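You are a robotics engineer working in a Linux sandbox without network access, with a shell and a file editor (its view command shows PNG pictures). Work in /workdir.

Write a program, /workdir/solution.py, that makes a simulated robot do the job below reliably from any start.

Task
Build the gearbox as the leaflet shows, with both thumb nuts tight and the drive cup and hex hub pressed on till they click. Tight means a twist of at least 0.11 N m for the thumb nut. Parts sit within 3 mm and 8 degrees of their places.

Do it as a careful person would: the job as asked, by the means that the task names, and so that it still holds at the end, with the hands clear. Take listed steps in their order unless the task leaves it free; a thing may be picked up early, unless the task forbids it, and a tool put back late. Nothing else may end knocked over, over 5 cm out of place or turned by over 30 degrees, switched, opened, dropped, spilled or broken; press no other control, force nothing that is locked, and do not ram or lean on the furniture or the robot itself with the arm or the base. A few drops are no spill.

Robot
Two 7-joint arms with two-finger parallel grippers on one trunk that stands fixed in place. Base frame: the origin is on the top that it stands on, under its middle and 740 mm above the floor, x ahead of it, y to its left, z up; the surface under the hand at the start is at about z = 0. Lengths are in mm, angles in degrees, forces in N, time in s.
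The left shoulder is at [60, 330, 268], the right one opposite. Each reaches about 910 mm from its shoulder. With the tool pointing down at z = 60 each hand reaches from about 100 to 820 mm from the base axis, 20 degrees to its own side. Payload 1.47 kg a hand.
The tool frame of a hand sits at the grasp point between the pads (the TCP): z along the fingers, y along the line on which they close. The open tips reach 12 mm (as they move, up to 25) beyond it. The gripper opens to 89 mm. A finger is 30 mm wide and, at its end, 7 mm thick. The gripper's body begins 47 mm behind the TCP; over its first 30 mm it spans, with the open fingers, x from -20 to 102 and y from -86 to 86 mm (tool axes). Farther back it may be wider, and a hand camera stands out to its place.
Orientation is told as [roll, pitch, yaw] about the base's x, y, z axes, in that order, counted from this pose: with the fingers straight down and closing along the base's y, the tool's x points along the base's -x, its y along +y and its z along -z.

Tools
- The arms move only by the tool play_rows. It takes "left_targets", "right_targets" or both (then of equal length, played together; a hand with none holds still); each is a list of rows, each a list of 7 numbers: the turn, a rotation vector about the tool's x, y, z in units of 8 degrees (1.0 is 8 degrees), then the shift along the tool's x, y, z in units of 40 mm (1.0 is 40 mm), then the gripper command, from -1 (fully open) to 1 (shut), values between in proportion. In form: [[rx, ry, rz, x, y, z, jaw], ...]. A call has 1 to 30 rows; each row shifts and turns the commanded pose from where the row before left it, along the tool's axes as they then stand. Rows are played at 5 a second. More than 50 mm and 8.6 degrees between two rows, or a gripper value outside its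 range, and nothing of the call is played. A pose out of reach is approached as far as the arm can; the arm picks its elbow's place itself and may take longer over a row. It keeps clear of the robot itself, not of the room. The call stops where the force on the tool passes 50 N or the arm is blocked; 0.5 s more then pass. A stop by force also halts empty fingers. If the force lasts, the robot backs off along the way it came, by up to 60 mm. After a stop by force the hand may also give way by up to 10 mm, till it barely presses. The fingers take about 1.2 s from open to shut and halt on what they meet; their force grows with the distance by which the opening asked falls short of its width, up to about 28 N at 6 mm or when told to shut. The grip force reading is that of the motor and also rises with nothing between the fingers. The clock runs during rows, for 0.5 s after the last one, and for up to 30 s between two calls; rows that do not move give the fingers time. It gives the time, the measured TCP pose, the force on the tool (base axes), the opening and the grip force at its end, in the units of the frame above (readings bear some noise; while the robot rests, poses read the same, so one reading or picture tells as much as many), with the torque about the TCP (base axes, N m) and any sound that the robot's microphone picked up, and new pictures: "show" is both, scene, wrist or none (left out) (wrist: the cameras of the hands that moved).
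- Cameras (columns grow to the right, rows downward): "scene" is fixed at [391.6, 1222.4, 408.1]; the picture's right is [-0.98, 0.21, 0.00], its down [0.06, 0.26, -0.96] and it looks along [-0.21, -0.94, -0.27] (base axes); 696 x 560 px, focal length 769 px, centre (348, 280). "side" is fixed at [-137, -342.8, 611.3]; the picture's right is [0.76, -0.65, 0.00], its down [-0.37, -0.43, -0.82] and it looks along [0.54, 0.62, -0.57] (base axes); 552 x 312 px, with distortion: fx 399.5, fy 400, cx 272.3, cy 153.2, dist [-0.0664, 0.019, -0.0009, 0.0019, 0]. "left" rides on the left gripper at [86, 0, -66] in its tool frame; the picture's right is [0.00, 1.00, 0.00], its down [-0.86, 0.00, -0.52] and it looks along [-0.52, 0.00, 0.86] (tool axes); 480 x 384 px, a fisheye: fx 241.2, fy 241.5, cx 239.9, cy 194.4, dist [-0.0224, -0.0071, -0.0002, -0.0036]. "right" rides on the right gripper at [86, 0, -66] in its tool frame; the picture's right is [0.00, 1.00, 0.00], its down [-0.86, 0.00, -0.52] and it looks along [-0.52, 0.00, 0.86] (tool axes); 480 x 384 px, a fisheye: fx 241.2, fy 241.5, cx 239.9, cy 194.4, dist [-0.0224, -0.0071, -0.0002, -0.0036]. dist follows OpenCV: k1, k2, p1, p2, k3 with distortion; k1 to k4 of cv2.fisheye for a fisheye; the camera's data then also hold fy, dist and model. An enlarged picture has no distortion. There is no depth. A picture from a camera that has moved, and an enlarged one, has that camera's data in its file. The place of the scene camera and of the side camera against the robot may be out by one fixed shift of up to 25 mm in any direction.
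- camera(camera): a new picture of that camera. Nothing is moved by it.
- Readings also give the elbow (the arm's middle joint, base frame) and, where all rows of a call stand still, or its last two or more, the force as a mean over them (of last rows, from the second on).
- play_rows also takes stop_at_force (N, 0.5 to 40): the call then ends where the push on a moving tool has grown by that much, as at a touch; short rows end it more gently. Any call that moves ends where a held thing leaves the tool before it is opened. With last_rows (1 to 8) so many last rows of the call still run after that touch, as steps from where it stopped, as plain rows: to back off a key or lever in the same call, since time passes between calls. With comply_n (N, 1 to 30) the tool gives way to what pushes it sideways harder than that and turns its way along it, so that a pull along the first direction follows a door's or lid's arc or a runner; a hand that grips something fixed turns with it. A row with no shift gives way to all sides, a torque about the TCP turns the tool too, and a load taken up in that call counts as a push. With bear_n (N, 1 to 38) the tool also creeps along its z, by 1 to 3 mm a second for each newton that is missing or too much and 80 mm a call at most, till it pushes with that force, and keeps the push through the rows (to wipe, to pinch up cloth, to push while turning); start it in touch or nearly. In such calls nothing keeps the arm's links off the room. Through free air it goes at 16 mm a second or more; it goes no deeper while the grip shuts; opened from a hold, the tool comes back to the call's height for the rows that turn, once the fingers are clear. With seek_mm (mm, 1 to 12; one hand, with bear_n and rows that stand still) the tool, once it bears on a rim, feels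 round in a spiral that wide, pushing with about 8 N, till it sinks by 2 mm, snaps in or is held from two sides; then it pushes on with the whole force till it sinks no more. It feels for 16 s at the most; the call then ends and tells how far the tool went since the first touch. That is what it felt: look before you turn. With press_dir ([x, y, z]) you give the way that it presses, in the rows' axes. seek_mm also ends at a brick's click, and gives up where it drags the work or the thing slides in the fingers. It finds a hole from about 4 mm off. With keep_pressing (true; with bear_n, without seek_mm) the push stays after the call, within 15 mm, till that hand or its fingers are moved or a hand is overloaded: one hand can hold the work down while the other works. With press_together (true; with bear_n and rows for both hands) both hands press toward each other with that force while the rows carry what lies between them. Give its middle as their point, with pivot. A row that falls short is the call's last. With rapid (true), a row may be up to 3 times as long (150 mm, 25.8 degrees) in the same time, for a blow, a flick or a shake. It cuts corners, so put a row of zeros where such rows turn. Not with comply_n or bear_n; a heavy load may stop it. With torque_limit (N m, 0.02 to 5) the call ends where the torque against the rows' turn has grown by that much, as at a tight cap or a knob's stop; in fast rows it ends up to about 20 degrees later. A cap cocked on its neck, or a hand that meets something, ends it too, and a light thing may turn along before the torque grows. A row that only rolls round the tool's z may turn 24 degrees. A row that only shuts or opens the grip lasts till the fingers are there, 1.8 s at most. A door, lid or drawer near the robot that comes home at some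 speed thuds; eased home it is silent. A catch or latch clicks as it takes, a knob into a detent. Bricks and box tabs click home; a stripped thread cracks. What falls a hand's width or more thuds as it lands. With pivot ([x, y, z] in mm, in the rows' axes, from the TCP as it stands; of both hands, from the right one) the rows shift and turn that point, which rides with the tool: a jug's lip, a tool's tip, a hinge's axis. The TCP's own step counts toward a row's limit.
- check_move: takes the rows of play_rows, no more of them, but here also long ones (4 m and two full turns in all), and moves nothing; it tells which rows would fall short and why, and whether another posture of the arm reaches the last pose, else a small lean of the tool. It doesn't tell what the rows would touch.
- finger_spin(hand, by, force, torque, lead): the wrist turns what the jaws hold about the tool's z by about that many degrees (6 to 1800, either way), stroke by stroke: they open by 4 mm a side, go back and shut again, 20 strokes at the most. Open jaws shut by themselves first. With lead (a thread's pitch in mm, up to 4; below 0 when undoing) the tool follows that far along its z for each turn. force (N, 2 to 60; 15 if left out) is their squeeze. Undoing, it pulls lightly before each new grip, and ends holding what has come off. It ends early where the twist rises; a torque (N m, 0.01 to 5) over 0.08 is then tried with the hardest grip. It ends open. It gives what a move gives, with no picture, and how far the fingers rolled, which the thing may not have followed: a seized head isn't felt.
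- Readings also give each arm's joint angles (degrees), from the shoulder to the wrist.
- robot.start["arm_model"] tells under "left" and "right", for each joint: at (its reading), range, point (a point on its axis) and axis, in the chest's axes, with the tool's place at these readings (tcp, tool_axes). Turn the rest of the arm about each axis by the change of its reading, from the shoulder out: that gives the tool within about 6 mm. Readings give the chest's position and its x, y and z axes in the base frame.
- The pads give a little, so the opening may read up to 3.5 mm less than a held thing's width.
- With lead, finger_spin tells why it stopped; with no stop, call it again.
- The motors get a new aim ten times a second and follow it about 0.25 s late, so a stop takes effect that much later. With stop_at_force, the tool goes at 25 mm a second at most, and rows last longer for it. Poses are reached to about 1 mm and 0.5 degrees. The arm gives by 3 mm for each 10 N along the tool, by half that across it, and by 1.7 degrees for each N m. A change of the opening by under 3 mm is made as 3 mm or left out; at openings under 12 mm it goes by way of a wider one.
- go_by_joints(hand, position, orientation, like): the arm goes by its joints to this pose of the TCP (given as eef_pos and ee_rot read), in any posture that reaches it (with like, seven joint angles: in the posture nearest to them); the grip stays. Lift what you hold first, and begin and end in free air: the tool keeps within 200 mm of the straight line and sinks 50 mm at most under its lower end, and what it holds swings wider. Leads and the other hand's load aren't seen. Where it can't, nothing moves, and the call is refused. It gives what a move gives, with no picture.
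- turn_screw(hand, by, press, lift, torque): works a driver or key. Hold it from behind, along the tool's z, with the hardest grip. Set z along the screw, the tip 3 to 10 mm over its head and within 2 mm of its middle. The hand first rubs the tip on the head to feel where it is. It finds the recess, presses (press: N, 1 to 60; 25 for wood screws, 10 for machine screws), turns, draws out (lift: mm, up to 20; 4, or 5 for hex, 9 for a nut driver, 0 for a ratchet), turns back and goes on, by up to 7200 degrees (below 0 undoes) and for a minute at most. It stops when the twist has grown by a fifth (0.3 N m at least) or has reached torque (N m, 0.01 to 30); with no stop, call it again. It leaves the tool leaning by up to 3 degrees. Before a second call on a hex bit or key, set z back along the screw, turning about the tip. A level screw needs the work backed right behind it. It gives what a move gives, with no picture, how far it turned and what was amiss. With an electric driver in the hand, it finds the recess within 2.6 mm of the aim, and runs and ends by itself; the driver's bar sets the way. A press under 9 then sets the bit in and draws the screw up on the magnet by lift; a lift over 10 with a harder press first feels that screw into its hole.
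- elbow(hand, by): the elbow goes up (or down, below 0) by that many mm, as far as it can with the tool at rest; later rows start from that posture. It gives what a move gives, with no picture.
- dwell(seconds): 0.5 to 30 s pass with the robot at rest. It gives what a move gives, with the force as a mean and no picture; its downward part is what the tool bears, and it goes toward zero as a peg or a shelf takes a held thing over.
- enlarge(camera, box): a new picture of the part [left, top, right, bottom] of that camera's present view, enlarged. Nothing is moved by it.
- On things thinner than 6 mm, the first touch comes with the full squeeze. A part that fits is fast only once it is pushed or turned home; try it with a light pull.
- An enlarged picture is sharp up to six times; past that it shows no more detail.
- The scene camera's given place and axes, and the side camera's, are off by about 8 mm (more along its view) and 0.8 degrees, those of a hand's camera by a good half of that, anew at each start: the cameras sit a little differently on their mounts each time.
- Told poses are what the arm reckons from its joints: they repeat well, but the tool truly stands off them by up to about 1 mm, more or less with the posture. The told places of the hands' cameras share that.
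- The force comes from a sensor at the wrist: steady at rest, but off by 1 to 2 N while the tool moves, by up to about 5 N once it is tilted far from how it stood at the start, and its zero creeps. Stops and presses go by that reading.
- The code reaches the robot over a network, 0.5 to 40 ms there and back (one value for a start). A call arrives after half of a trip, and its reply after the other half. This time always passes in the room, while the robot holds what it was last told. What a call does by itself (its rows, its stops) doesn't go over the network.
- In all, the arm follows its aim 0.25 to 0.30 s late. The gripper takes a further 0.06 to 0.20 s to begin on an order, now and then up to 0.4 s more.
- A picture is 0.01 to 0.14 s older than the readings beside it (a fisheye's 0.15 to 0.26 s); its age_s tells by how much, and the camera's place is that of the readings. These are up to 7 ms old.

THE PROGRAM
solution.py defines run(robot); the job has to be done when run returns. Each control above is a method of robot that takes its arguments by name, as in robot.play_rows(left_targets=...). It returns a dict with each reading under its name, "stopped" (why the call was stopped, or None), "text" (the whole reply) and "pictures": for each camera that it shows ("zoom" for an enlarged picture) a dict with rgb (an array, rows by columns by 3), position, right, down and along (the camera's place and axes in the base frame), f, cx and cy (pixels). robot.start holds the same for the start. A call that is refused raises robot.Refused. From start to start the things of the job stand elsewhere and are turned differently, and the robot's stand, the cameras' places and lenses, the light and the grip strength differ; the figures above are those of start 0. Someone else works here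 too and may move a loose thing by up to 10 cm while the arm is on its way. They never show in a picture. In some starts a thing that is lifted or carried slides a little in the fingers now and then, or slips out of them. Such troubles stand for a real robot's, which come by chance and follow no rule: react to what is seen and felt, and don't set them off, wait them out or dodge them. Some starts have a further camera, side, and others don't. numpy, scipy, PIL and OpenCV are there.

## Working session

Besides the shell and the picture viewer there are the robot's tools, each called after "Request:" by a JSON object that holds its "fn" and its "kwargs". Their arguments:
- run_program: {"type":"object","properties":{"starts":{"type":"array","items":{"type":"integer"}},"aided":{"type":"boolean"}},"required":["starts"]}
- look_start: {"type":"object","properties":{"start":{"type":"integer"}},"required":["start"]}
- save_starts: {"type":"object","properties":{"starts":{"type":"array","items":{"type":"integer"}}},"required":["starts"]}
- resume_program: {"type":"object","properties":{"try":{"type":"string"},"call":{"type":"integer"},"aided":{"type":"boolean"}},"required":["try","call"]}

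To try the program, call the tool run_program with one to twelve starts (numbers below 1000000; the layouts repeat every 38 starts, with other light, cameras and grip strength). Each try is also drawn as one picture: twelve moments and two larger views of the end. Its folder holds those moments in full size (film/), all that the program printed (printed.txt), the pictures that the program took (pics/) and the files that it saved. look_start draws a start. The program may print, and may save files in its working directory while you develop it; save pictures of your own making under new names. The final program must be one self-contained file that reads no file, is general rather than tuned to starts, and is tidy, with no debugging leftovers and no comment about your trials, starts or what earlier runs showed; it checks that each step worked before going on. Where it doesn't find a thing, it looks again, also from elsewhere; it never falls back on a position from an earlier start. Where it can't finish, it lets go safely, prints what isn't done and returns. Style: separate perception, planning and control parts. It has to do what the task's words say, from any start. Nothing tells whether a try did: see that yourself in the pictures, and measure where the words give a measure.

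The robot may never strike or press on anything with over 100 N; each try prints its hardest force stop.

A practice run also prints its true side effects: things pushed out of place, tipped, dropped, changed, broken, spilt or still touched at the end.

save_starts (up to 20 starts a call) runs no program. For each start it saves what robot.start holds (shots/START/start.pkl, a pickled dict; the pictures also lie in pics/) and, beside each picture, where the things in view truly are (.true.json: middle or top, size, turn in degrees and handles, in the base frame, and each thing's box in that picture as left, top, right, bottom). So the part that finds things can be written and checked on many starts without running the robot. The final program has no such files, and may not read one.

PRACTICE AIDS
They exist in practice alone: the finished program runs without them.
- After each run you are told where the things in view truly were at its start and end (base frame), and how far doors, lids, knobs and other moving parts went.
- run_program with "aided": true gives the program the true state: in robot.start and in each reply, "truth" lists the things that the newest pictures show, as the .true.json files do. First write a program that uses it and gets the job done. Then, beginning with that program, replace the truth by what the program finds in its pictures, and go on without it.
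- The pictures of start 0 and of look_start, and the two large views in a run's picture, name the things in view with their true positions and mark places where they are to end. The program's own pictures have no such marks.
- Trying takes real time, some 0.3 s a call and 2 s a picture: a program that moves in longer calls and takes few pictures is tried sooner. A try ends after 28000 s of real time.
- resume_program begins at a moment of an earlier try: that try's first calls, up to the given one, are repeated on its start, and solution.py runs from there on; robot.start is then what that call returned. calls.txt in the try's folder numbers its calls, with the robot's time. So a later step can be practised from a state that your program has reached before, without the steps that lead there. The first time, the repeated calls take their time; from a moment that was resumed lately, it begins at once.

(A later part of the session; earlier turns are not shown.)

Request:
{"fn": "run_program", "kwargs": {"starts": [2283,2301,2282,2284,2286,2287,2290,2293,2297,2302,2307,2316]}}

```text
start 2283: the program ran to its end; ended at 823 s after 480 calls; force stops 0; side effects: none; picture: runs/055_start2283/film.png
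truly, at the start (base frame, mm): gearbox base middle [271.0, 96.0, 27.0], turned -115.0 degrees; skate bearing middle [120.0, 249.0, 17.0], turned -89.0 degrees; skate bearing middle [121.0, 207.0, 17.0], turned -89.0 degrees; skate bearing middle [122.0, 165.0, 17.0], turned -89.0 degrees; skate bearing middle [162.0, 250.0, 17.0], turned -89.0 degrees; skate bearing middle [163.0, 208.0, 17.0], turned -89.0 degrees; skate bearing middle [164.0, 166.0, 17.0], turned -89.0 degrees; input gear middle [81.0, 38.0, 28.0], turned -112.0 degrees; cluster gear middle [12.0, 149.0, 21.0], turned -88.0 degrees; output gear middle [309.0, -275.0, 28.0], turned 113.0 degrees; gearbox cover middle [335.0, 297.0, 16.0], turned -84.0 degrees; thumb nut middle [323.0, -191.0, 7.0], turned -80.0 degrees; thumb nut middle [347.0, -21.0, 7.0], turned 28.0 degrees; drive cup middle [33.0, -139.0, 8.0], turned -94.0 degrees; hex hub middle [298.0, -142.0, 8.0], turned -156.0 degrees; leaflet middle [529.0, 34.0, 133.0], turned -91.0 degrees
truly, at the end (base frame, mm): gearbox base middle [273.0, 98.0, 27.0], turned -116.0 degrees; skate bearing middle [262.0, 73.0, 41.0], turned -85.0 degrees; skate bearing middle [289.0, 129.0, 41.0], turned -133.0 degrees; skate bearing middle [262.0, 72.0, 9.0], turned -27.0 degrees; skate bearing middle [275.0, 100.0, 41.0], turned -165.0 degrees; skate bearing middle [275.0, 100.0, 9.0], turned -58.0 degrees; skate bearing middle [288.0, 128.0, 9.0], turned -56.0 degrees; input gear middle [288.0, 128.0, 33.0], turned -157.0 degrees; cluster gear middle [275.0, 100.0, 26.0], turned -165.0 degrees; output gear middle [262.0, 72.0, 33.0], turned 23.0 degrees; gearbox cover middle [274.0, 98.0, 26.0], turned -115.0 degrees; thumb nut middle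 [246.0, 41.0, 49.0], turned -165.0 degrees; thumb nut middle [301.0, 155.0, 49.0], turned 35.0 degrees; drive cup middle [288.0, 129.0, 58.0], turned -4.0 degrees; hex hub middle [262.0, 72.0, 57.0], turned -120.0 degrees; shock body middle [200.0, 670.0, 75.0], turned -90.0 degrees
The gearbox is built.

start 2301: the program ran to its end; ended at 835 s after 487 calls; force stops 0; side effects: none; picture: runs/055_start2301/film.png
truly, at the start (base frame, mm): gearbox base middle [423.0, -292.0, 27.0], turned -136.0 degrees; skate bearing middle [205.0, -7.0, 17.0], turned -101.0 degrees; skate bearing middle [197.0, -48.0, 17.0], turned -101.0 degrees; skate bearing middle [189.0, -89.0, 17.0], turned -101.0 degrees; skate bearing middle [246.0, -15.0, 17.0], turned -101.0 degrees; skate bearing middle [238.0, -56.0, 17.0], turned -101.0 degrees; skate bearing middle [230.0, -97.0, 17.0], turned -101.0 degrees; input gear middle [437.0, -397.0, 28.0], turned 104.0 degrees; cluster gear middle [265.0, -273.0, 21.0], turned -132.0 degrees; output gear middle [434.0, -506.0, 28.0], turned 13.0 degrees; gearbox cover middle [418.0, -70.0, 16.0], turned 8.0 degrees; thumb nut middle [162.0, -295.0, 7.0], turned 18.0 degrees; thumb nut middle [219.0, -587.0, 7.0], turned 9.0 degrees; drive cup middle [227.0, -150.0, 8.0], turned 108.0 degrees; hex hub middle [340.0, -174.0, 8.0], turned -133.0 degrees; leaflet middle [618.0, -326.0, 133.0], turned -88.0 degrees
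truly, at the end (base frame, mm): gearbox base middle [422.0, -296.0, 27.0], turned -140.0 degrees; skate bearing middle [400.0, -314.0, 41.0], turned -60.0 degrees; skate bearing middle [424.0, -294.0, 41.0], turned -142.0 degrees; skate bearing middle [400.0, -314.0, 9.0], turned -119.0 degrees; skate bearing middle [448.0, -274.0, 41.0], turned 160.0 degrees; skate bearing middle [424.0, -294.0, 9.0], turned 152.0 degrees; skate bearing middle [448.0, -274.0, 9.0], turned 156.0 degrees; input gear middle [448.0, -274.0, 33.0], turned 80.0 degrees; cluster gear middle [424.0, -294.0, 26.0], turned 135.0 degrees; output gear middle [400.0, -314.0, 33.0], turned 20.0 degrees; gearbox cover middle [422.0, -296.0, 26.0], turned -140.0 degrees; thumb nut middle [470.0, -255.0, 49.0], turned -134.0 degrees; thumb nut middle [373.0, -336.0, 49.0], turned -14.0 degrees; drive cup middle [448.0, -274.0, 58.0], turned -73.0 degrees; hex hub middle [400.0, -314.0, 57.0], turned -150.0 degrees; long spring middle [350.0, 495.0, 23.0], turned -90.0 degrees
fit the output gear: the fingers shut to 0.0 mm on the output gear
fit the output gear: the output gear is not where it was
The gearbox is built.

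start 2282: the program ran to its end; ended at 852 s after 506 calls; force stops 0; side effects: none; picture: runs/055_start2282/film.png
truly, at the start (base frame, mm): gearbox base middle [245.0, -178.0, 27.0], turned 10.0 degrees; skate bearing middle [250.0, 100.0, 17.0], turned -107.0 degrees; skate bearing middle [238.0, 60.0, 17.0], turned -107.0 degrees; skate bearing middle [225.0, 20.0, 17.0], turned -107.0 degrees; skate bearing middle [290.0, 88.0, 17.0], turned -107.0 degrees; skate bearing middle [278.0, 48.0, 17.0], turned -107.0 degrees; skate bearing middle [266.0, 8.0, 17.0], turned -107.0 degrees; input gear middle [424.0, -233.0, 28.0], turned 73.0 degrees; cluster gear middle [347.0, -322.0, 21.0], turned -75.0 degrees; output gear middle [257.0, -439.0, 28.0], turned -58.0 degrees; gearbox cover middle [418.0, -75.0, 16.0], turned 61.0 degrees; thumb nut middle [351.0, -191.0, 7.0], turned 116.0 degrees; thumb nut middle [58.0, -203.0, 7.0], turned -35.0 degrees; drive cup middle [422.0, -332.0, 8.0], turned 79.0 degrees; hex hub middle [319.0, -498.0, 8.0], turned -85.0 degrees; leaflet middle [596.0, -270.0, 133.0], turned -90.0 degrees
truly, at the end (base frame, mm): gearbox base middle [301.0, -95.0, 27.0], turned 59.0 degrees; skate bearing middle [315.0, -70.0, 41.0], turned -90.0 degrees; skate bearing middle [283.0, -124.0, 41.0], turned -120.0 degrees; skate bearing middle [299.0, -97.0, 9.0], turned -138.0 degrees; skate bearing middle [299.0, -97.0, 41.0], turned -48.0 degrees; skate bearing middle [315.0, -70.0, 9.0], turned -138.0 degrees; skate bearing middle [283.0, -124.0, 9.0], turned -61.0 degrees; input gear middle [283.0, -124.0, 33.0], turned 73.0 degrees; cluster gear middle [299.0, -97.0, 26.0], turned -30.0 degrees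; output gear middle [315.0, -70.0, 33.0], turned 2.0 degrees; gearbox cover middle [300.0, -94.0, 26.0], turned 59.0 degrees; thumb nut middle [268.0, -149.0, 49.0], turned 134.0 degrees; thumb nut middle [333.0, -41.0, 49.0], turned -151.0 degrees; drive cup middle [283.0, -124.0, 58.0], turned -30.0 degrees; hex hub middle [315.0, -70.0, 57.0], turned -30.0 degrees; shock body middle [300.0, 470.0, 75.0], turned -90.0 degrees
The gearbox is built.

start 2284: the program ran to its end; ended at 875 s after 534 calls; force stops 0; side effects: none; picture: runs/055_start2284/film.png
truly, at the start (base frame, mm): gearbox base middle [414.0, -74.0, 27.0], turned 31.0 degrees; skate bearing middle [123.0, 179.0, 17.0], turned -78.0 degrees; skate bearing middle [131.0, 138.0, 17.0], turned -78.0 degrees; skate bearing middle [140.0, 97.0, 17.0], turned -78.0 degrees; skate bearing middle [164.0, 188.0, 17.0], turned -78.0 degrees; skate bearing middle [172.0, 147.0, 17.0], turned -78.0 degrees; skate bearing middle [181.0, 106.0, 17.0], turned -78.0 degrees; input gear middle [264.0, 131.0, 28.0], turned -58.0 degrees; cluster gear middle [298.0, -143.0, 20.0], turned -53.0 degrees; output gear middle [167.0, -250.0, 28.0], turned -137.0 degrees; gearbox cover middle [440.0, 206.0, 16.0], turned 84.0 degrees; thumb nut middle [387.0, -168.0, 7.0], turned -45.0 degrees; thumb nut middle [410.0, -260.0, 7.0], turned 60.0 degrees; drive cup middle [81.0, -64.0, 8.0], turned -131.0 degrees; hex hub middle [369.0, 22.0, 8.0], turned -3.0 degrees; leaflet middle [622.0, -10.0, 133.0], turned -89.0 degrees
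truly, at the end (base frame, mm): gearbox base middle [410.0, -74.0, 27.0], turned 32.0 degrees; skate bearing middle [434.0, -59.0, 41.0], turned 12.0 degrees; skate bearing middle [381.0, -92.0, 41.0], turned 155.0 degrees; skate bearing middle [408.0, -75.0, 9.0], turned 62.0 degrees; skate bearing middle [408.0, -75.0, 41.0], turned 180.0 degrees; skate bearing middle [434.0, -59.0, 9.0], turned 152.0 degrees; skate bearing middle [381.0, -92.0, 9.0], turned -16.0 degrees; input gear middle [381.0, -92.0, 33.0], turned -42.0 degrees; cluster gear middle [408.0, -75.0, 26.0], turned -30.0 degrees; output gear middle [434.0, -59.0, 33.0], turned 120.0 degrees; gearbox cover middle [410.0, -74.0, 26.0], turned 32.0 degrees; thumb nut middle [357.0, -107.0, 49.0], turned -111.0 degrees; thumb nut middle [464.0, -40.0, 49.0], turned -9.0 degrees; drive cup middle [381.0, -92.0, 58.0], turned 104.0 degrees; hex hub middle [434.0, -59.0, 57.0], turned 30.0 degrees; shock body middle [300.0, 670.0, 75.0], turned -90.0 degrees
the OUT bearing in the cover did not go in
The gearbox is built.

start 2286: the program ran to its end; ended at 757 s after 452 calls; force stops 0; side effects: none; picture: runs/055_start2286/film.png
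truly, at the start (base frame, mm): gearbox base middle [320.0, -197.0, 27.0], turned -88.0 degrees; skate bearing middle [318.0, 75.0, 17.0], turned -91.0 degrees; skate bearing middle [317.0, 33.0, 17.0], turned -91.0 degrees; skate bearing middle [316.0, -9.0, 17.0], turned -91.0 degrees; skate bearing middle [360.0, 74.0, 17.0], turned -91.0 degrees; skate bearing middle [359.0, 32.0, 17.0], turned -91.0 degrees; skate bearing middle [358.0, -10.0, 17.0], turned -91.0 degrees; input gear middle [454.0, -303.0, 28.0], turned 177.0 degrees; cluster gear middle [401.0, -308.0, 21.0], turned -101.0 degrees; output gear middle [440.0, -231.0, 28.0], turned 94.0 degrees; gearbox cover middle [446.0, 87.0, 16.0], turned -93.0 degrees; thumb nut middle [366.0, -432.0, 7.0], turned -24.0 degrees; thumb nut middle [416.0, -147.0, 7.0], turned -158.0 degrees; drive cup middle [249.0, -233.0, 8.0], turned 107.0 degrees; hex hub middle [132.0, -192.0, 8.0], turned 173.0 degrees; bearing rack middle [338.0, 33.0, 9.0], turned -91.0 degrees
truly, at the end (base frame, mm): gearbox base middle [320.0, -198.0, 27.0], turned -89.0 degrees; skate bearing middle [320.0, -195.0, 41.0], turned -151.0 degrees; skate bearing middle [320.0, -226.0, 9.0], turned -78.0 degrees; skate bearing middle [319.0, -164.0, 9.0], turned -168.0 degrees; skate bearing middle [320.0, -226.0, 41.0], turned -90.0 degrees; skate bearing middle [319.0, -164.0, 41.0], turned -90.0 degrees; skate bearing middle [320.0, -195.0, 9.0], turned -108.0 degrees; input gear middle [319.0, -164.0, 33.0], turned -169.0 degrees; cluster gear middle [320.0, -195.0, 26.0], turned -117.0 degrees; output gear middle [320.0, -226.0, 33.0], turned 107.0 degrees; gearbox cover middle [319.0, -198.0, 26.0], turned -89.0 degrees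; thumb nut middle [320.0, -261.0, 49.0], turned -80.0 degrees; thumb nut middle [319.0, -135.0, 49.0], turned 135.0 degrees; drive cup middle [319.0, -164.0, 58.0], turned -60.0 degrees; hex hub middle [320.0, -226.0, 57.0], turned 180.0 degrees; shock body middle [300.0, 470.0, 75.0], turned -90.0 degrees
The gearbox is built.

start 2287: the program ran to its end; ended at 805 s after 480 calls; force stops 0; side effects: none; picture: runs/055_start2287/film.png
truly, at the start (base frame, mm): gearbox base middle [356.0, -307.0, 27.0], turned 104.0 degrees; skate bearing middle [142.0, -40.0, 17.0], turned -73.0 degrees; skate bearing middle [154.0, -80.0, 17.0], turned -73.0 degrees; skate bearing middle [167.0, -120.0, 17.0], turned -73.0 degrees; skate bearing middle [182.0, -28.0, 17.0], turned -73.0 degrees; skate bearing middle [195.0, -68.0, 17.0], turned -73.0 degrees; skate bearing middle [207.0, -108.0, 17.0], turned -73.0 degrees; input gear middle [328.0, -425.0, 28.0], turned -98.0 degrees; cluster gear middle [361.0, -565.0, 21.0], turned 35.0 degrees; output gear middle [173.0, -286.0, 28.0], turned 143.0 degrees; gearbox cover middle [407.0, -141.0, 16.0], turned -88.0 degrees; thumb nut middle [154.0, -443.0, 7.0], turned -107.0 degrees; thumb nut middle [229.0, -235.0, 7.0], turned -4.0 degrees; drive cup middle [277.0, -230.0, 8.0], turned 147.0 degrees; hex hub middle [138.0, -587.0, 8.0], turned -120.0 degrees; rod end middle [360.0, 180.0, 27.0], turned -90.0 degrees
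truly, at the end (base frame, mm): gearbox base middle [360.0, -305.0, 27.0], turned 104.0 degrees; skate bearing middle [353.0, -278.0, 41.0], turned 1.0 degrees; skate bearing middle [368.0, -338.0, 41.0], turned -165.0 degrees; skate bearing middle [361.0, -309.0, 9.0], turned -46.0 degrees; skate bearing middle [361.0, -308.0, 41.0], turned -147.0 degrees; skate bearing middle [353.0, -278.0, 9.0], turned -180.0 degrees; skate bearing middle [368.0, -338.0, 9.0], turned -73.0 degrees; input gear middle [368.0, -338.0, 33.0], turned -37.0 degrees; cluster gear middle [361.0, -309.0, 26.0], turned 157.0 degrees; output gear middle [353.0, -278.0, 33.0], turned -158.0 degrees; gearbox cover middle [360.0, -305.0, 26.0], turned 104.0 degrees; thumb nut middle [345.0, -244.0, 49.0], turned -86.0 degrees; thumb nut middle [375.0, -367.0, 49.0], turned -64.0 degrees; drive cup middle [368.0, -338.0, 58.0], turned 75.0 degrees; hex hub middle [353.0, -278.0, 57.0], turned 15.0 degrees; long spring middle [350.0, 495.0, 23.0], turned -90.0 degrees
fit the OUT bearing in the cover: the bearing is not where it was
The gearbox is built.

start 2290: the program ran to its end; ended at 908 s after 534 calls; force stops 0; side effects: none; picture: runs/055_start2290/film.png
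truly, at the start (base frame, mm): gearbox base middle [364.0, 148.0, 27.0], turned 144.0 degrees; skate bearing middle [174.0, 329.0, 17.0], turned -87.0 degrees; skate bearing middle [176.0, 287.0, 17.0], turned -87.0 degrees; skate bearing middle [178.0, 245.0, 17.0], turned -87.0 degrees; skate bearing middle [216.0, 330.0, 17.0], turned -87.0 degrees; skate bearing middle [218.0, 289.0, 17.0], turned -87.0 degrees; skate bearing middle [220.0, 247.0, 17.0], turned -87.0 degrees; input gear middle [182.0, 110.0, 28.0], turned -48.0 degrees; cluster gear middle [127.0, -15.0, 21.0], turned -176.0 degrees; output gear middle [233.0, 165.0, 28.0], turned 84.0 degrees; gearbox cover middle [315.0, 328.0, 16.0], turned 114.0 degrees; thumb nut middle [162.0, 169.0, 7.0], turned 146.0 degrees; thumb nut middle [346.0, -74.0, 7.0], turned 23.0 degrees; drive cup middle [123.0, -145.0, 8.0], turned 130.0 degrees; hex hub middle [247.0, -239.0, 8.0], turned -19.0 degrees; leaflet middle [569.0, 30.0, 133.0], turned -90.0 degrees
truly, at the end (base frame, mm): gearbox base middle [367.0, 149.0, 27.0], turned 144.0 degrees; skate bearing middle [344.0, 165.0, 41.0], turned -58.0 degrees; skate bearing middle [394.0, 128.0, 41.0], turned -126.0 degrees; skate bearing middle [344.0, 165.0, 9.0], turned -147.0 degrees; skate bearing middle [369.0, 147.0, 41.0], turned -131.0 degrees; skate bearing middle [369.0, 147.0, 9.0], turned -45.0 degrees; skate bearing middle [395.0, 129.0, 9.0], turned -134.0 degrees; input gear middle [395.0, 128.0, 33.0], turned -94.0 degrees; cluster gear middle [370.0, 147.0, 26.0], turned -176.0 degrees; output gear middle [344.0, 165.0, 33.0], turned 69.0 degrees; gearbox cover middle [367.0, 148.0, 26.0], turned 144.0 degrees; thumb nut middle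 [418.0, 111.0, 49.0], turned 35.0 degrees; thumb nut middle [316.0, 186.0, 49.0], turned 58.0 degrees; drive cup middle [395.0, 128.0, 58.0], turned -148.0 degrees; hex hub middle [344.0, 165.0, 57.0], turned 150.0 degrees; shock body middle [250.0, 720.0, 75.0], turned -90.0 degrees
fit the IN thumb nut: the thumb nut left the fingers
fit the OUT bearing in the cover: the OUT bearing in the cover does not stand in its place
The gearbox is built.

start 2293: the program ran to its end; ended at 852 s after 484 calls; force stops 0; side effects: none; picture: runs/055_start2293/film.png
truly, at the start (base frame, mm): gearbox base middle [267.0, 343.0, 27.0], turned -80.0 degrees; skate bearing middle [152.0, 543.0, 17.0], turned -63.0 degrees; skate bearing middle [172.0, 506.0, 17.0], turned -63.0 degrees; skate bearing middle [191.0, 468.0, 17.0], turned -63.0 degrees; skate bearing middle [190.0, 562.0, 17.0], turned -63.0 degrees; skate bearing middle [209.0, 525.0, 17.0], turned -63.0 degrees; skate bearing middle [228.0, 488.0, 17.0], turned -63.0 degrees; input gear middle [486.0, 206.0, 28.0], turned -19.0 degrees; cluster gear middle [360.0, 174.0, 21.0], turned -169.0 degrees; output gear middle [436.0, 336.0, 28.0], turned -179.0 degrees; gearbox cover middle [406.0, 573.0, 16.0], turned 94.0 degrees; thumb nut middle [417.0, 43.0, 7.0], turned 149.0 degrees; thumb nut middle [458.0, 111.0, 7.0], turned 105.0 degrees; drive cup middle [378.0, 231.0, 8.0], turned -173.0 degrees; hex hub middle [121.0, 168.0, 8.0], turned -64.0 degrees; leaflet middle [614.0, 246.0, 133.0], turned -91.0 degrees
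truly, at the end (base frame, mm): gearbox base middle [316.0, -21.0, 27.0], turned 179.0 degrees; skate bearing middle [319.0, -21.0, 41.0], turned 68.0 degrees; skate bearing middle [288.0, -21.0, 9.0], turned -4.0 degrees; skate bearing middle [350.0, -22.0, 9.0], turned -96.0 degrees; skate bearing middle [288.0, -21.0, 41.0], turned -82.0 degrees; skate bearing middle [351.0, -22.0, 41.0], turned 179.0 degrees; skate bearing middle [320.0, -21.0, 9.0], turned 9.0 degrees; input gear middle [350.0, -22.0, 33.0], turned -81.0 degrees; cluster gear middle [320.0, -21.0, 26.0], turned -141.0 degrees; output gear middle [288.0, -21.0, 33.0], turned 74.0 degrees; gearbox cover middle [316.0, -21.0, 26.0], turned 179.0 degrees; thumb nut middle [379.0, -22.0, 49.0], turned 79.0 degrees; thumb nut middle [253.0, -20.0, 49.0], turned 35.0 degrees; drive cup middle [351.0, -22.0, 58.0], turned 165.0 degrees; hex hub middle [288.0, -21.0, 57.0], turned 29.0 degrees; filament spool middle [584.0, -332.0, 96.0], turned 50.0 degrees
fit the hex hub: there is no free route for the left arm
fit the hex hub: there is no free route for the left arm
The gearbox is built.

start 2297: the program ran to its end; ended at 932 s after 540 calls; force stops 0; side effects: none; picture: runs/055_start2297/film.png
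truly, at the start (base frame, mm): gearbox base middle [405.0, -338.0, 27.0], turned 53.0 degrees; skate bearing middle [112.0, -98.0, 17.0], turned -77.0 degrees; skate bearing middle [121.0, -139.0, 17.0], turned -77.0 degrees; skate bearing middle [131.0, -180.0, 17.0], turned -77.0 degrees; skate bearing middle [153.0, -89.0, 17.0], turned -77.0 degrees; skate bearing middle [162.0, -130.0, 17.0], turned -77.0 degrees; skate bearing middle [172.0, -171.0, 17.0], turned -77.0 degrees; input gear middle [254.0, -304.0, 28.0], turned 176.0 degrees; cluster gear middle [371.0, -463.0, 21.0], turned 79.0 degrees; output gear middle [104.0, -519.0, 28.0], turned 2.0 degrees; gearbox cover middle [387.0, -152.0, 16.0], turned 60.0 degrees; thumb nut middle [190.0, -353.0, 7.0], turned 140.0 degrees; thumb nut middle [190.0, -242.0, 7.0], turned 142.0 degrees; drive cup middle [324.0, -542.0, 8.0], turned -3.0 degrees; hex hub middle [496.0, -501.0, 8.0], turned -55.0 degrees; leaflet middle [616.0, -236.0, 133.0], turned -90.0 degrees
truly, at the end (base frame, mm): gearbox base middle [298.0, -76.0, 27.0], turned -151.0 degrees; skate bearing middle [302.0, -74.0, 41.0], turned -61.0 degrees; skate bearing middle [329.0, -59.0, 41.0], turned -135.0 degrees; skate bearing middle [274.0, -90.0, 41.0], turned -133.0 degrees; skate bearing middle [301.0, -74.0, 9.0], turned -79.0 degrees; skate bearing middle [328.0, -59.0, 9.0], turned -3.0 degrees; skate bearing middle [274.0, -89.0, 9.0], turned -31.0 degrees; input gear middle [328.0, -59.0, 33.0], turned 117.0 degrees; cluster gear middle [302.0, -74.0, 26.0], turned 93.0 degrees; output gear middle [274.0, -89.0, 33.0], turned 31.0 degrees; gearbox cover middle [299.0, -76.0, 26.0], turned -151.0 degrees; thumb nut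 middle [243.0, -106.0, 49.0], turned 80.0 degrees; thumb nut middle [354.0, -45.0, 49.0], turned 14.0 degrees; drive cup middle [328.0, -59.0, 58.0], turned -52.0 degrees; hex hub middle [274.0, -90.0, 57.0], turned -90.0 degrees; long spring middle [350.0, 495.0, 23.0], turned -90.0 degrees
tighten the OUT thumb nut: there is no free route for the left arm
The gearbox is built.

start 2302: the program ran to its end; ended at 959 s after 573 calls; force stops 0; side effects: none; picture: runs/055_start2302/film.png
truly, at the start (base frame, mm): gearbox base middle [180.0, 398.0, 27.0], turned -94.0 degrees; skate bearing middle [271.0, 503.0, 17.0], turned -103.0 degrees; skate bearing middle [262.0, 462.0, 17.0], turned -103.0 degrees; skate bearing middle [253.0, 421.0, 17.0], turned -103.0 degrees; skate bearing middle [312.0, 494.0, 17.0], turned -103.0 degrees; skate bearing middle [303.0, 453.0, 17.0], turned -103.0 degrees; skate bearing middle [294.0, 412.0, 17.0], turned -103.0 degrees; input gear middle [246.0, -94.0, 28.0], turned -119.0 degrees; cluster gear middle [460.0, 126.0, 21.0], turned 28.0 degrees; output gear middle [414.0, 209.0, 28.0], turned 61.0 degrees; gearbox cover middle [309.0, 287.0, 16.0], turned 70.0 degrees; thumb nut middle [445.0, 286.0, 7.0], turned 65.0 degrees; thumb nut middle [96.0, 150.0, 7.0], turned 118.0 degrees; drive cup middle [331.0, 105.0, 8.0], turned -172.0 degrees; hex hub middle [463.0, 38.0, 8.0], turned 50.0 degrees; gear rack middle [245.0, 45.0, 6.0], turned -90.0 degrees
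truly, at the end (base frame, mm): gearbox base middle [382.0, -2.0, 27.0], turned 150.0 degrees; skate bearing middle [357.0, 12.0, 41.0], turned 102.0 degrees; skate bearing middle [411.0, -19.0, 41.0], turned 167.0 degrees; skate bearing middle [384.0, -4.0, 9.0], turned -135.0 degrees; skate bearing middle [384.0, -4.0, 41.0], turned 76.0 degrees; skate bearing middle [357.0, 12.0, 9.0], turned 47.0 degrees; skate bearing middle [411.0, -19.0, 9.0], turned 137.0 degrees; input gear middle [411.0, -19.0, 33.0], turned -105.0 degrees; cluster gear middle [384.0, -4.0, 26.0], turned 58.0 degrees; output gear middle [357.0, 12.0, 33.0], turned -29.0 degrees; gearbox cover middle [381.0, -2.0, 26.0], turned 150.0 degrees; thumb nut middle [436.0, -34.0, 49.0], turned -78.0 degrees; thumb nut middle [327.0, 30.0, 49.0], turned 168.0 degrees; drive cup middle [411.0, -19.0, 58.0], turned -125.0 degrees; hex hub middle [357.0, 12.0, 57.0], turned -135.0 degrees; filament spool middle [584.0, -432.0, 96.0], turned 50.0 degrees
fit the middle bearing in the cover: the middle bearing in the cover does not stand in its place
fit the OUT bearing in the cover: the bearing left the fingers
fit the hex hub: the fingers shut to 0.0 mm on the hex hub
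fit the hex hub: the hex hub is not where it was
The gearbox is built.

start 2307: the program ran to its end; ended at 900 s after 524 calls; force stops 0; side effects: none; picture: runs/055_start2307/film.png
truly, at the start (base frame, mm): gearbox base middle [237.0, -240.0, 27.0], turned 20.0 degrees; skate bearing middle [249.0, -10.0, 17.0], turned -109.0 degrees; skate bearing middle [236.0, -50.0, 17.0], turned -109.0 degrees; skate bearing middle [222.0, -90.0, 17.0], turned -109.0 degrees; skate bearing middle [289.0, -24.0, 17.0], turned -109.0 degrees; skate bearing middle [275.0, -64.0, 17.0], turned -109.0 degrees; skate bearing middle [262.0, -103.0, 17.0], turned -109.0 degrees; input gear middle [351.0, -360.0, 28.0], turned 144.0 degrees; cluster gear middle [109.0, -155.0, 21.0], turned -37.0 degrees; output gear middle [199.0, -578.0, 28.0], turned 159.0 degrees; gearbox cover middle [451.0, -22.0, 16.0], turned -150.0 degrees; thumb nut middle [393.0, -294.0, 7.0], turned 20.0 degrees; thumb nut middle [229.0, -331.0, 7.0], turned 79.0 degrees; drive cup middle [385.0, -128.0, 8.0], turned -117.0 degrees; hex hub middle [157.0, -372.0, 8.0], turned -14.0 degrees; leaflet middle [610.0, -364.0, 133.0], turned -94.0 degrees
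truly, at the end (base frame, mm): gearbox base middle [331.0, -202.0, 27.0], turned 1.0 degrees; skate bearing middle [359.0, -202.0, 41.0], turned -59.0 degrees; skate bearing middle [296.0, -202.0, 41.0], turned -149.0 degrees; skate bearing middle [359.0, -202.0, 9.0], turned 149.0 degrees; skate bearing middle [327.0, -202.0, 41.0], turned -89.0 degrees; skate bearing middle [327.0, -202.0, 9.0], turned -110.0 degrees; skate bearing middle [296.0, -203.0, 9.0], turned -106.0 degrees; input gear middle [296.0, -203.0, 33.0], turned 125.0 degrees; cluster gear middle [328.0, -202.0, 26.0], turned -7.0 degrees; output gear middle [359.0, -202.0, 33.0], turned -66.0 degrees; gearbox cover middle [331.0, -202.0, 26.0], turned 1.0 degrees; thumb nut middle [267.0, -203.0, 49.0], turned 13.0 degrees; thumb nut middle [393.0, -202.0, 49.0], turned 130.0 degrees; drive cup middle [296.0, -203.0, 58.0], turned 44.0 degrees; hex hub middle [359.0, -202.0, 57.0], turned 45.0 degrees; long spring middle [350.0, 495.0, 23.0], turned -90.0 degrees
The gearbox is built.

start 2316: the program ran to its end; ended at 761 s after 464 calls; force stops 0; side effects: none; picture: runs/055_start2316/film.png
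truly, at the start (base frame, mm): gearbox base middle [214.0, -54.0, 27.0], turned -156.0 degrees; skate bearing middle [197.0, 140.0, 17.0], turned -74.0 degrees; skate bearing middle [209.0, 99.0, 17.0], turned -74.0 degrees; skate bearing middle [221.0, 59.0, 17.0], turned -74.0 degrees; skate bearing middle [237.0, 152.0, 17.0], turned -74.0 degrees; skate bearing middle [249.0, 111.0, 17.0], turned -74.0 degrees; skate bearing middle [261.0, 71.0, 17.0], turned -74.0 degrees; input gear middle [308.0, -277.0, 28.0], turned 35.0 degrees; cluster gear middle [84.0, -206.0, 21.0], turned -20.0 degrees; output gear middle [268.0, -451.0, 28.0], turned 109.0 degrees; gearbox cover middle [392.0, -152.0, 16.0], turned 47.0 degrees; thumb nut middle [389.0, -438.0, 7.0], turned 25.0 degrees; thumb nut middle [341.0, -333.0, 7.0], turned -172.0 degrees; drive cup middle [298.0, -371.0, 8.0], turned 37.0 degrees; hex hub middle [326.0, 36.0, 8.0], turned 17.0 degrees; leaflet middle [579.0, -162.0, 133.0], turned -90.0 degrees
truly, at the end (base frame, mm): gearbox base middle [211.0, -54.0, 27.0], turned -156.0 degrees; skate bearing middle [213.0, -53.0, 41.0], turned -47.0 degrees; skate bearing middle [185.0, -65.0, 9.0], turned -153.0 degrees; skate bearing middle [242.0, -40.0, 9.0], turned -42.0 degrees; skate bearing middle [185.0, -65.0, 41.0], turned -41.0 degrees; skate bearing middle [242.0, -40.0, 41.0], turned -150.0 degrees; skate bearing middle [213.0, -52.0, 9.0], turned -152.0 degrees; input gear middle [242.0, -40.0, 33.0], turned -50.0 degrees; cluster gear middle [213.0, -53.0, 26.0], turned -45.0 degrees; output gear middle [185.0, -65.0, 33.0], turned -162.0 degrees; gearbox cover middle [211.0, -54.0, 26.0], turned -156.0 degrees; thumb nut middle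 [153.0, -79.0, 49.0], turned 90.0 degrees; thumb nut middle [268.0, -28.0, 49.0], turned 101.0 degrees; drive cup middle [242.0, -40.0, 58.0], turned -69.0 degrees; hex hub middle [185.0, -65.0, 57.0], turned -60.0 degrees; shock body middle [250.0, 520.0, 75.0], turned -90.0 degrees
The gearbox is built.
```

```bash
cd /workdir && cmp solution.py runs/055_start2302/solution.py && echo "solution.py is the file that was run"
```

```text
solution.py is the file that was run
```

View /workdir/runs/055_start2302/film.png

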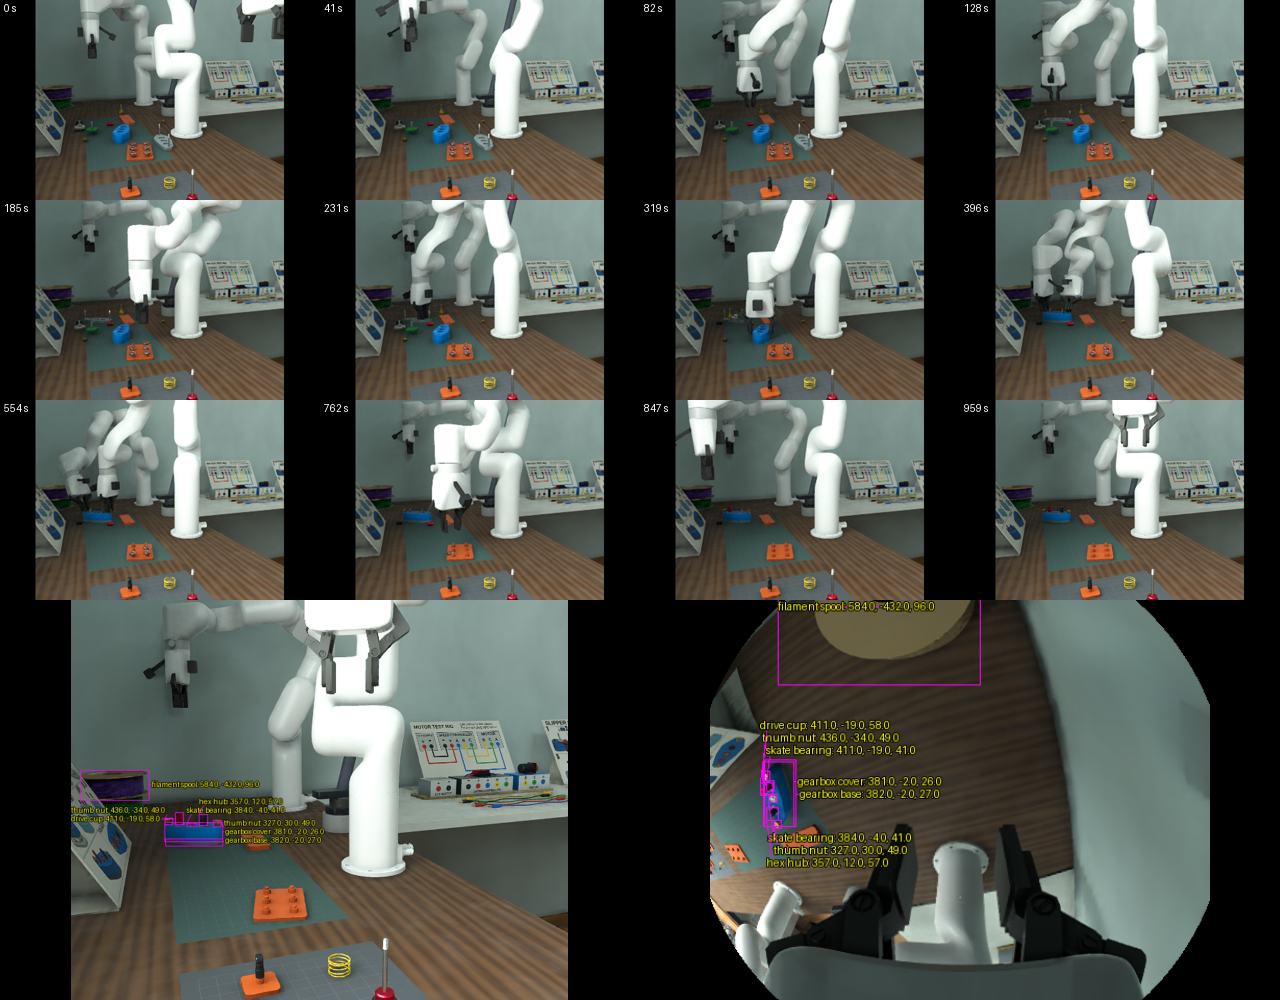

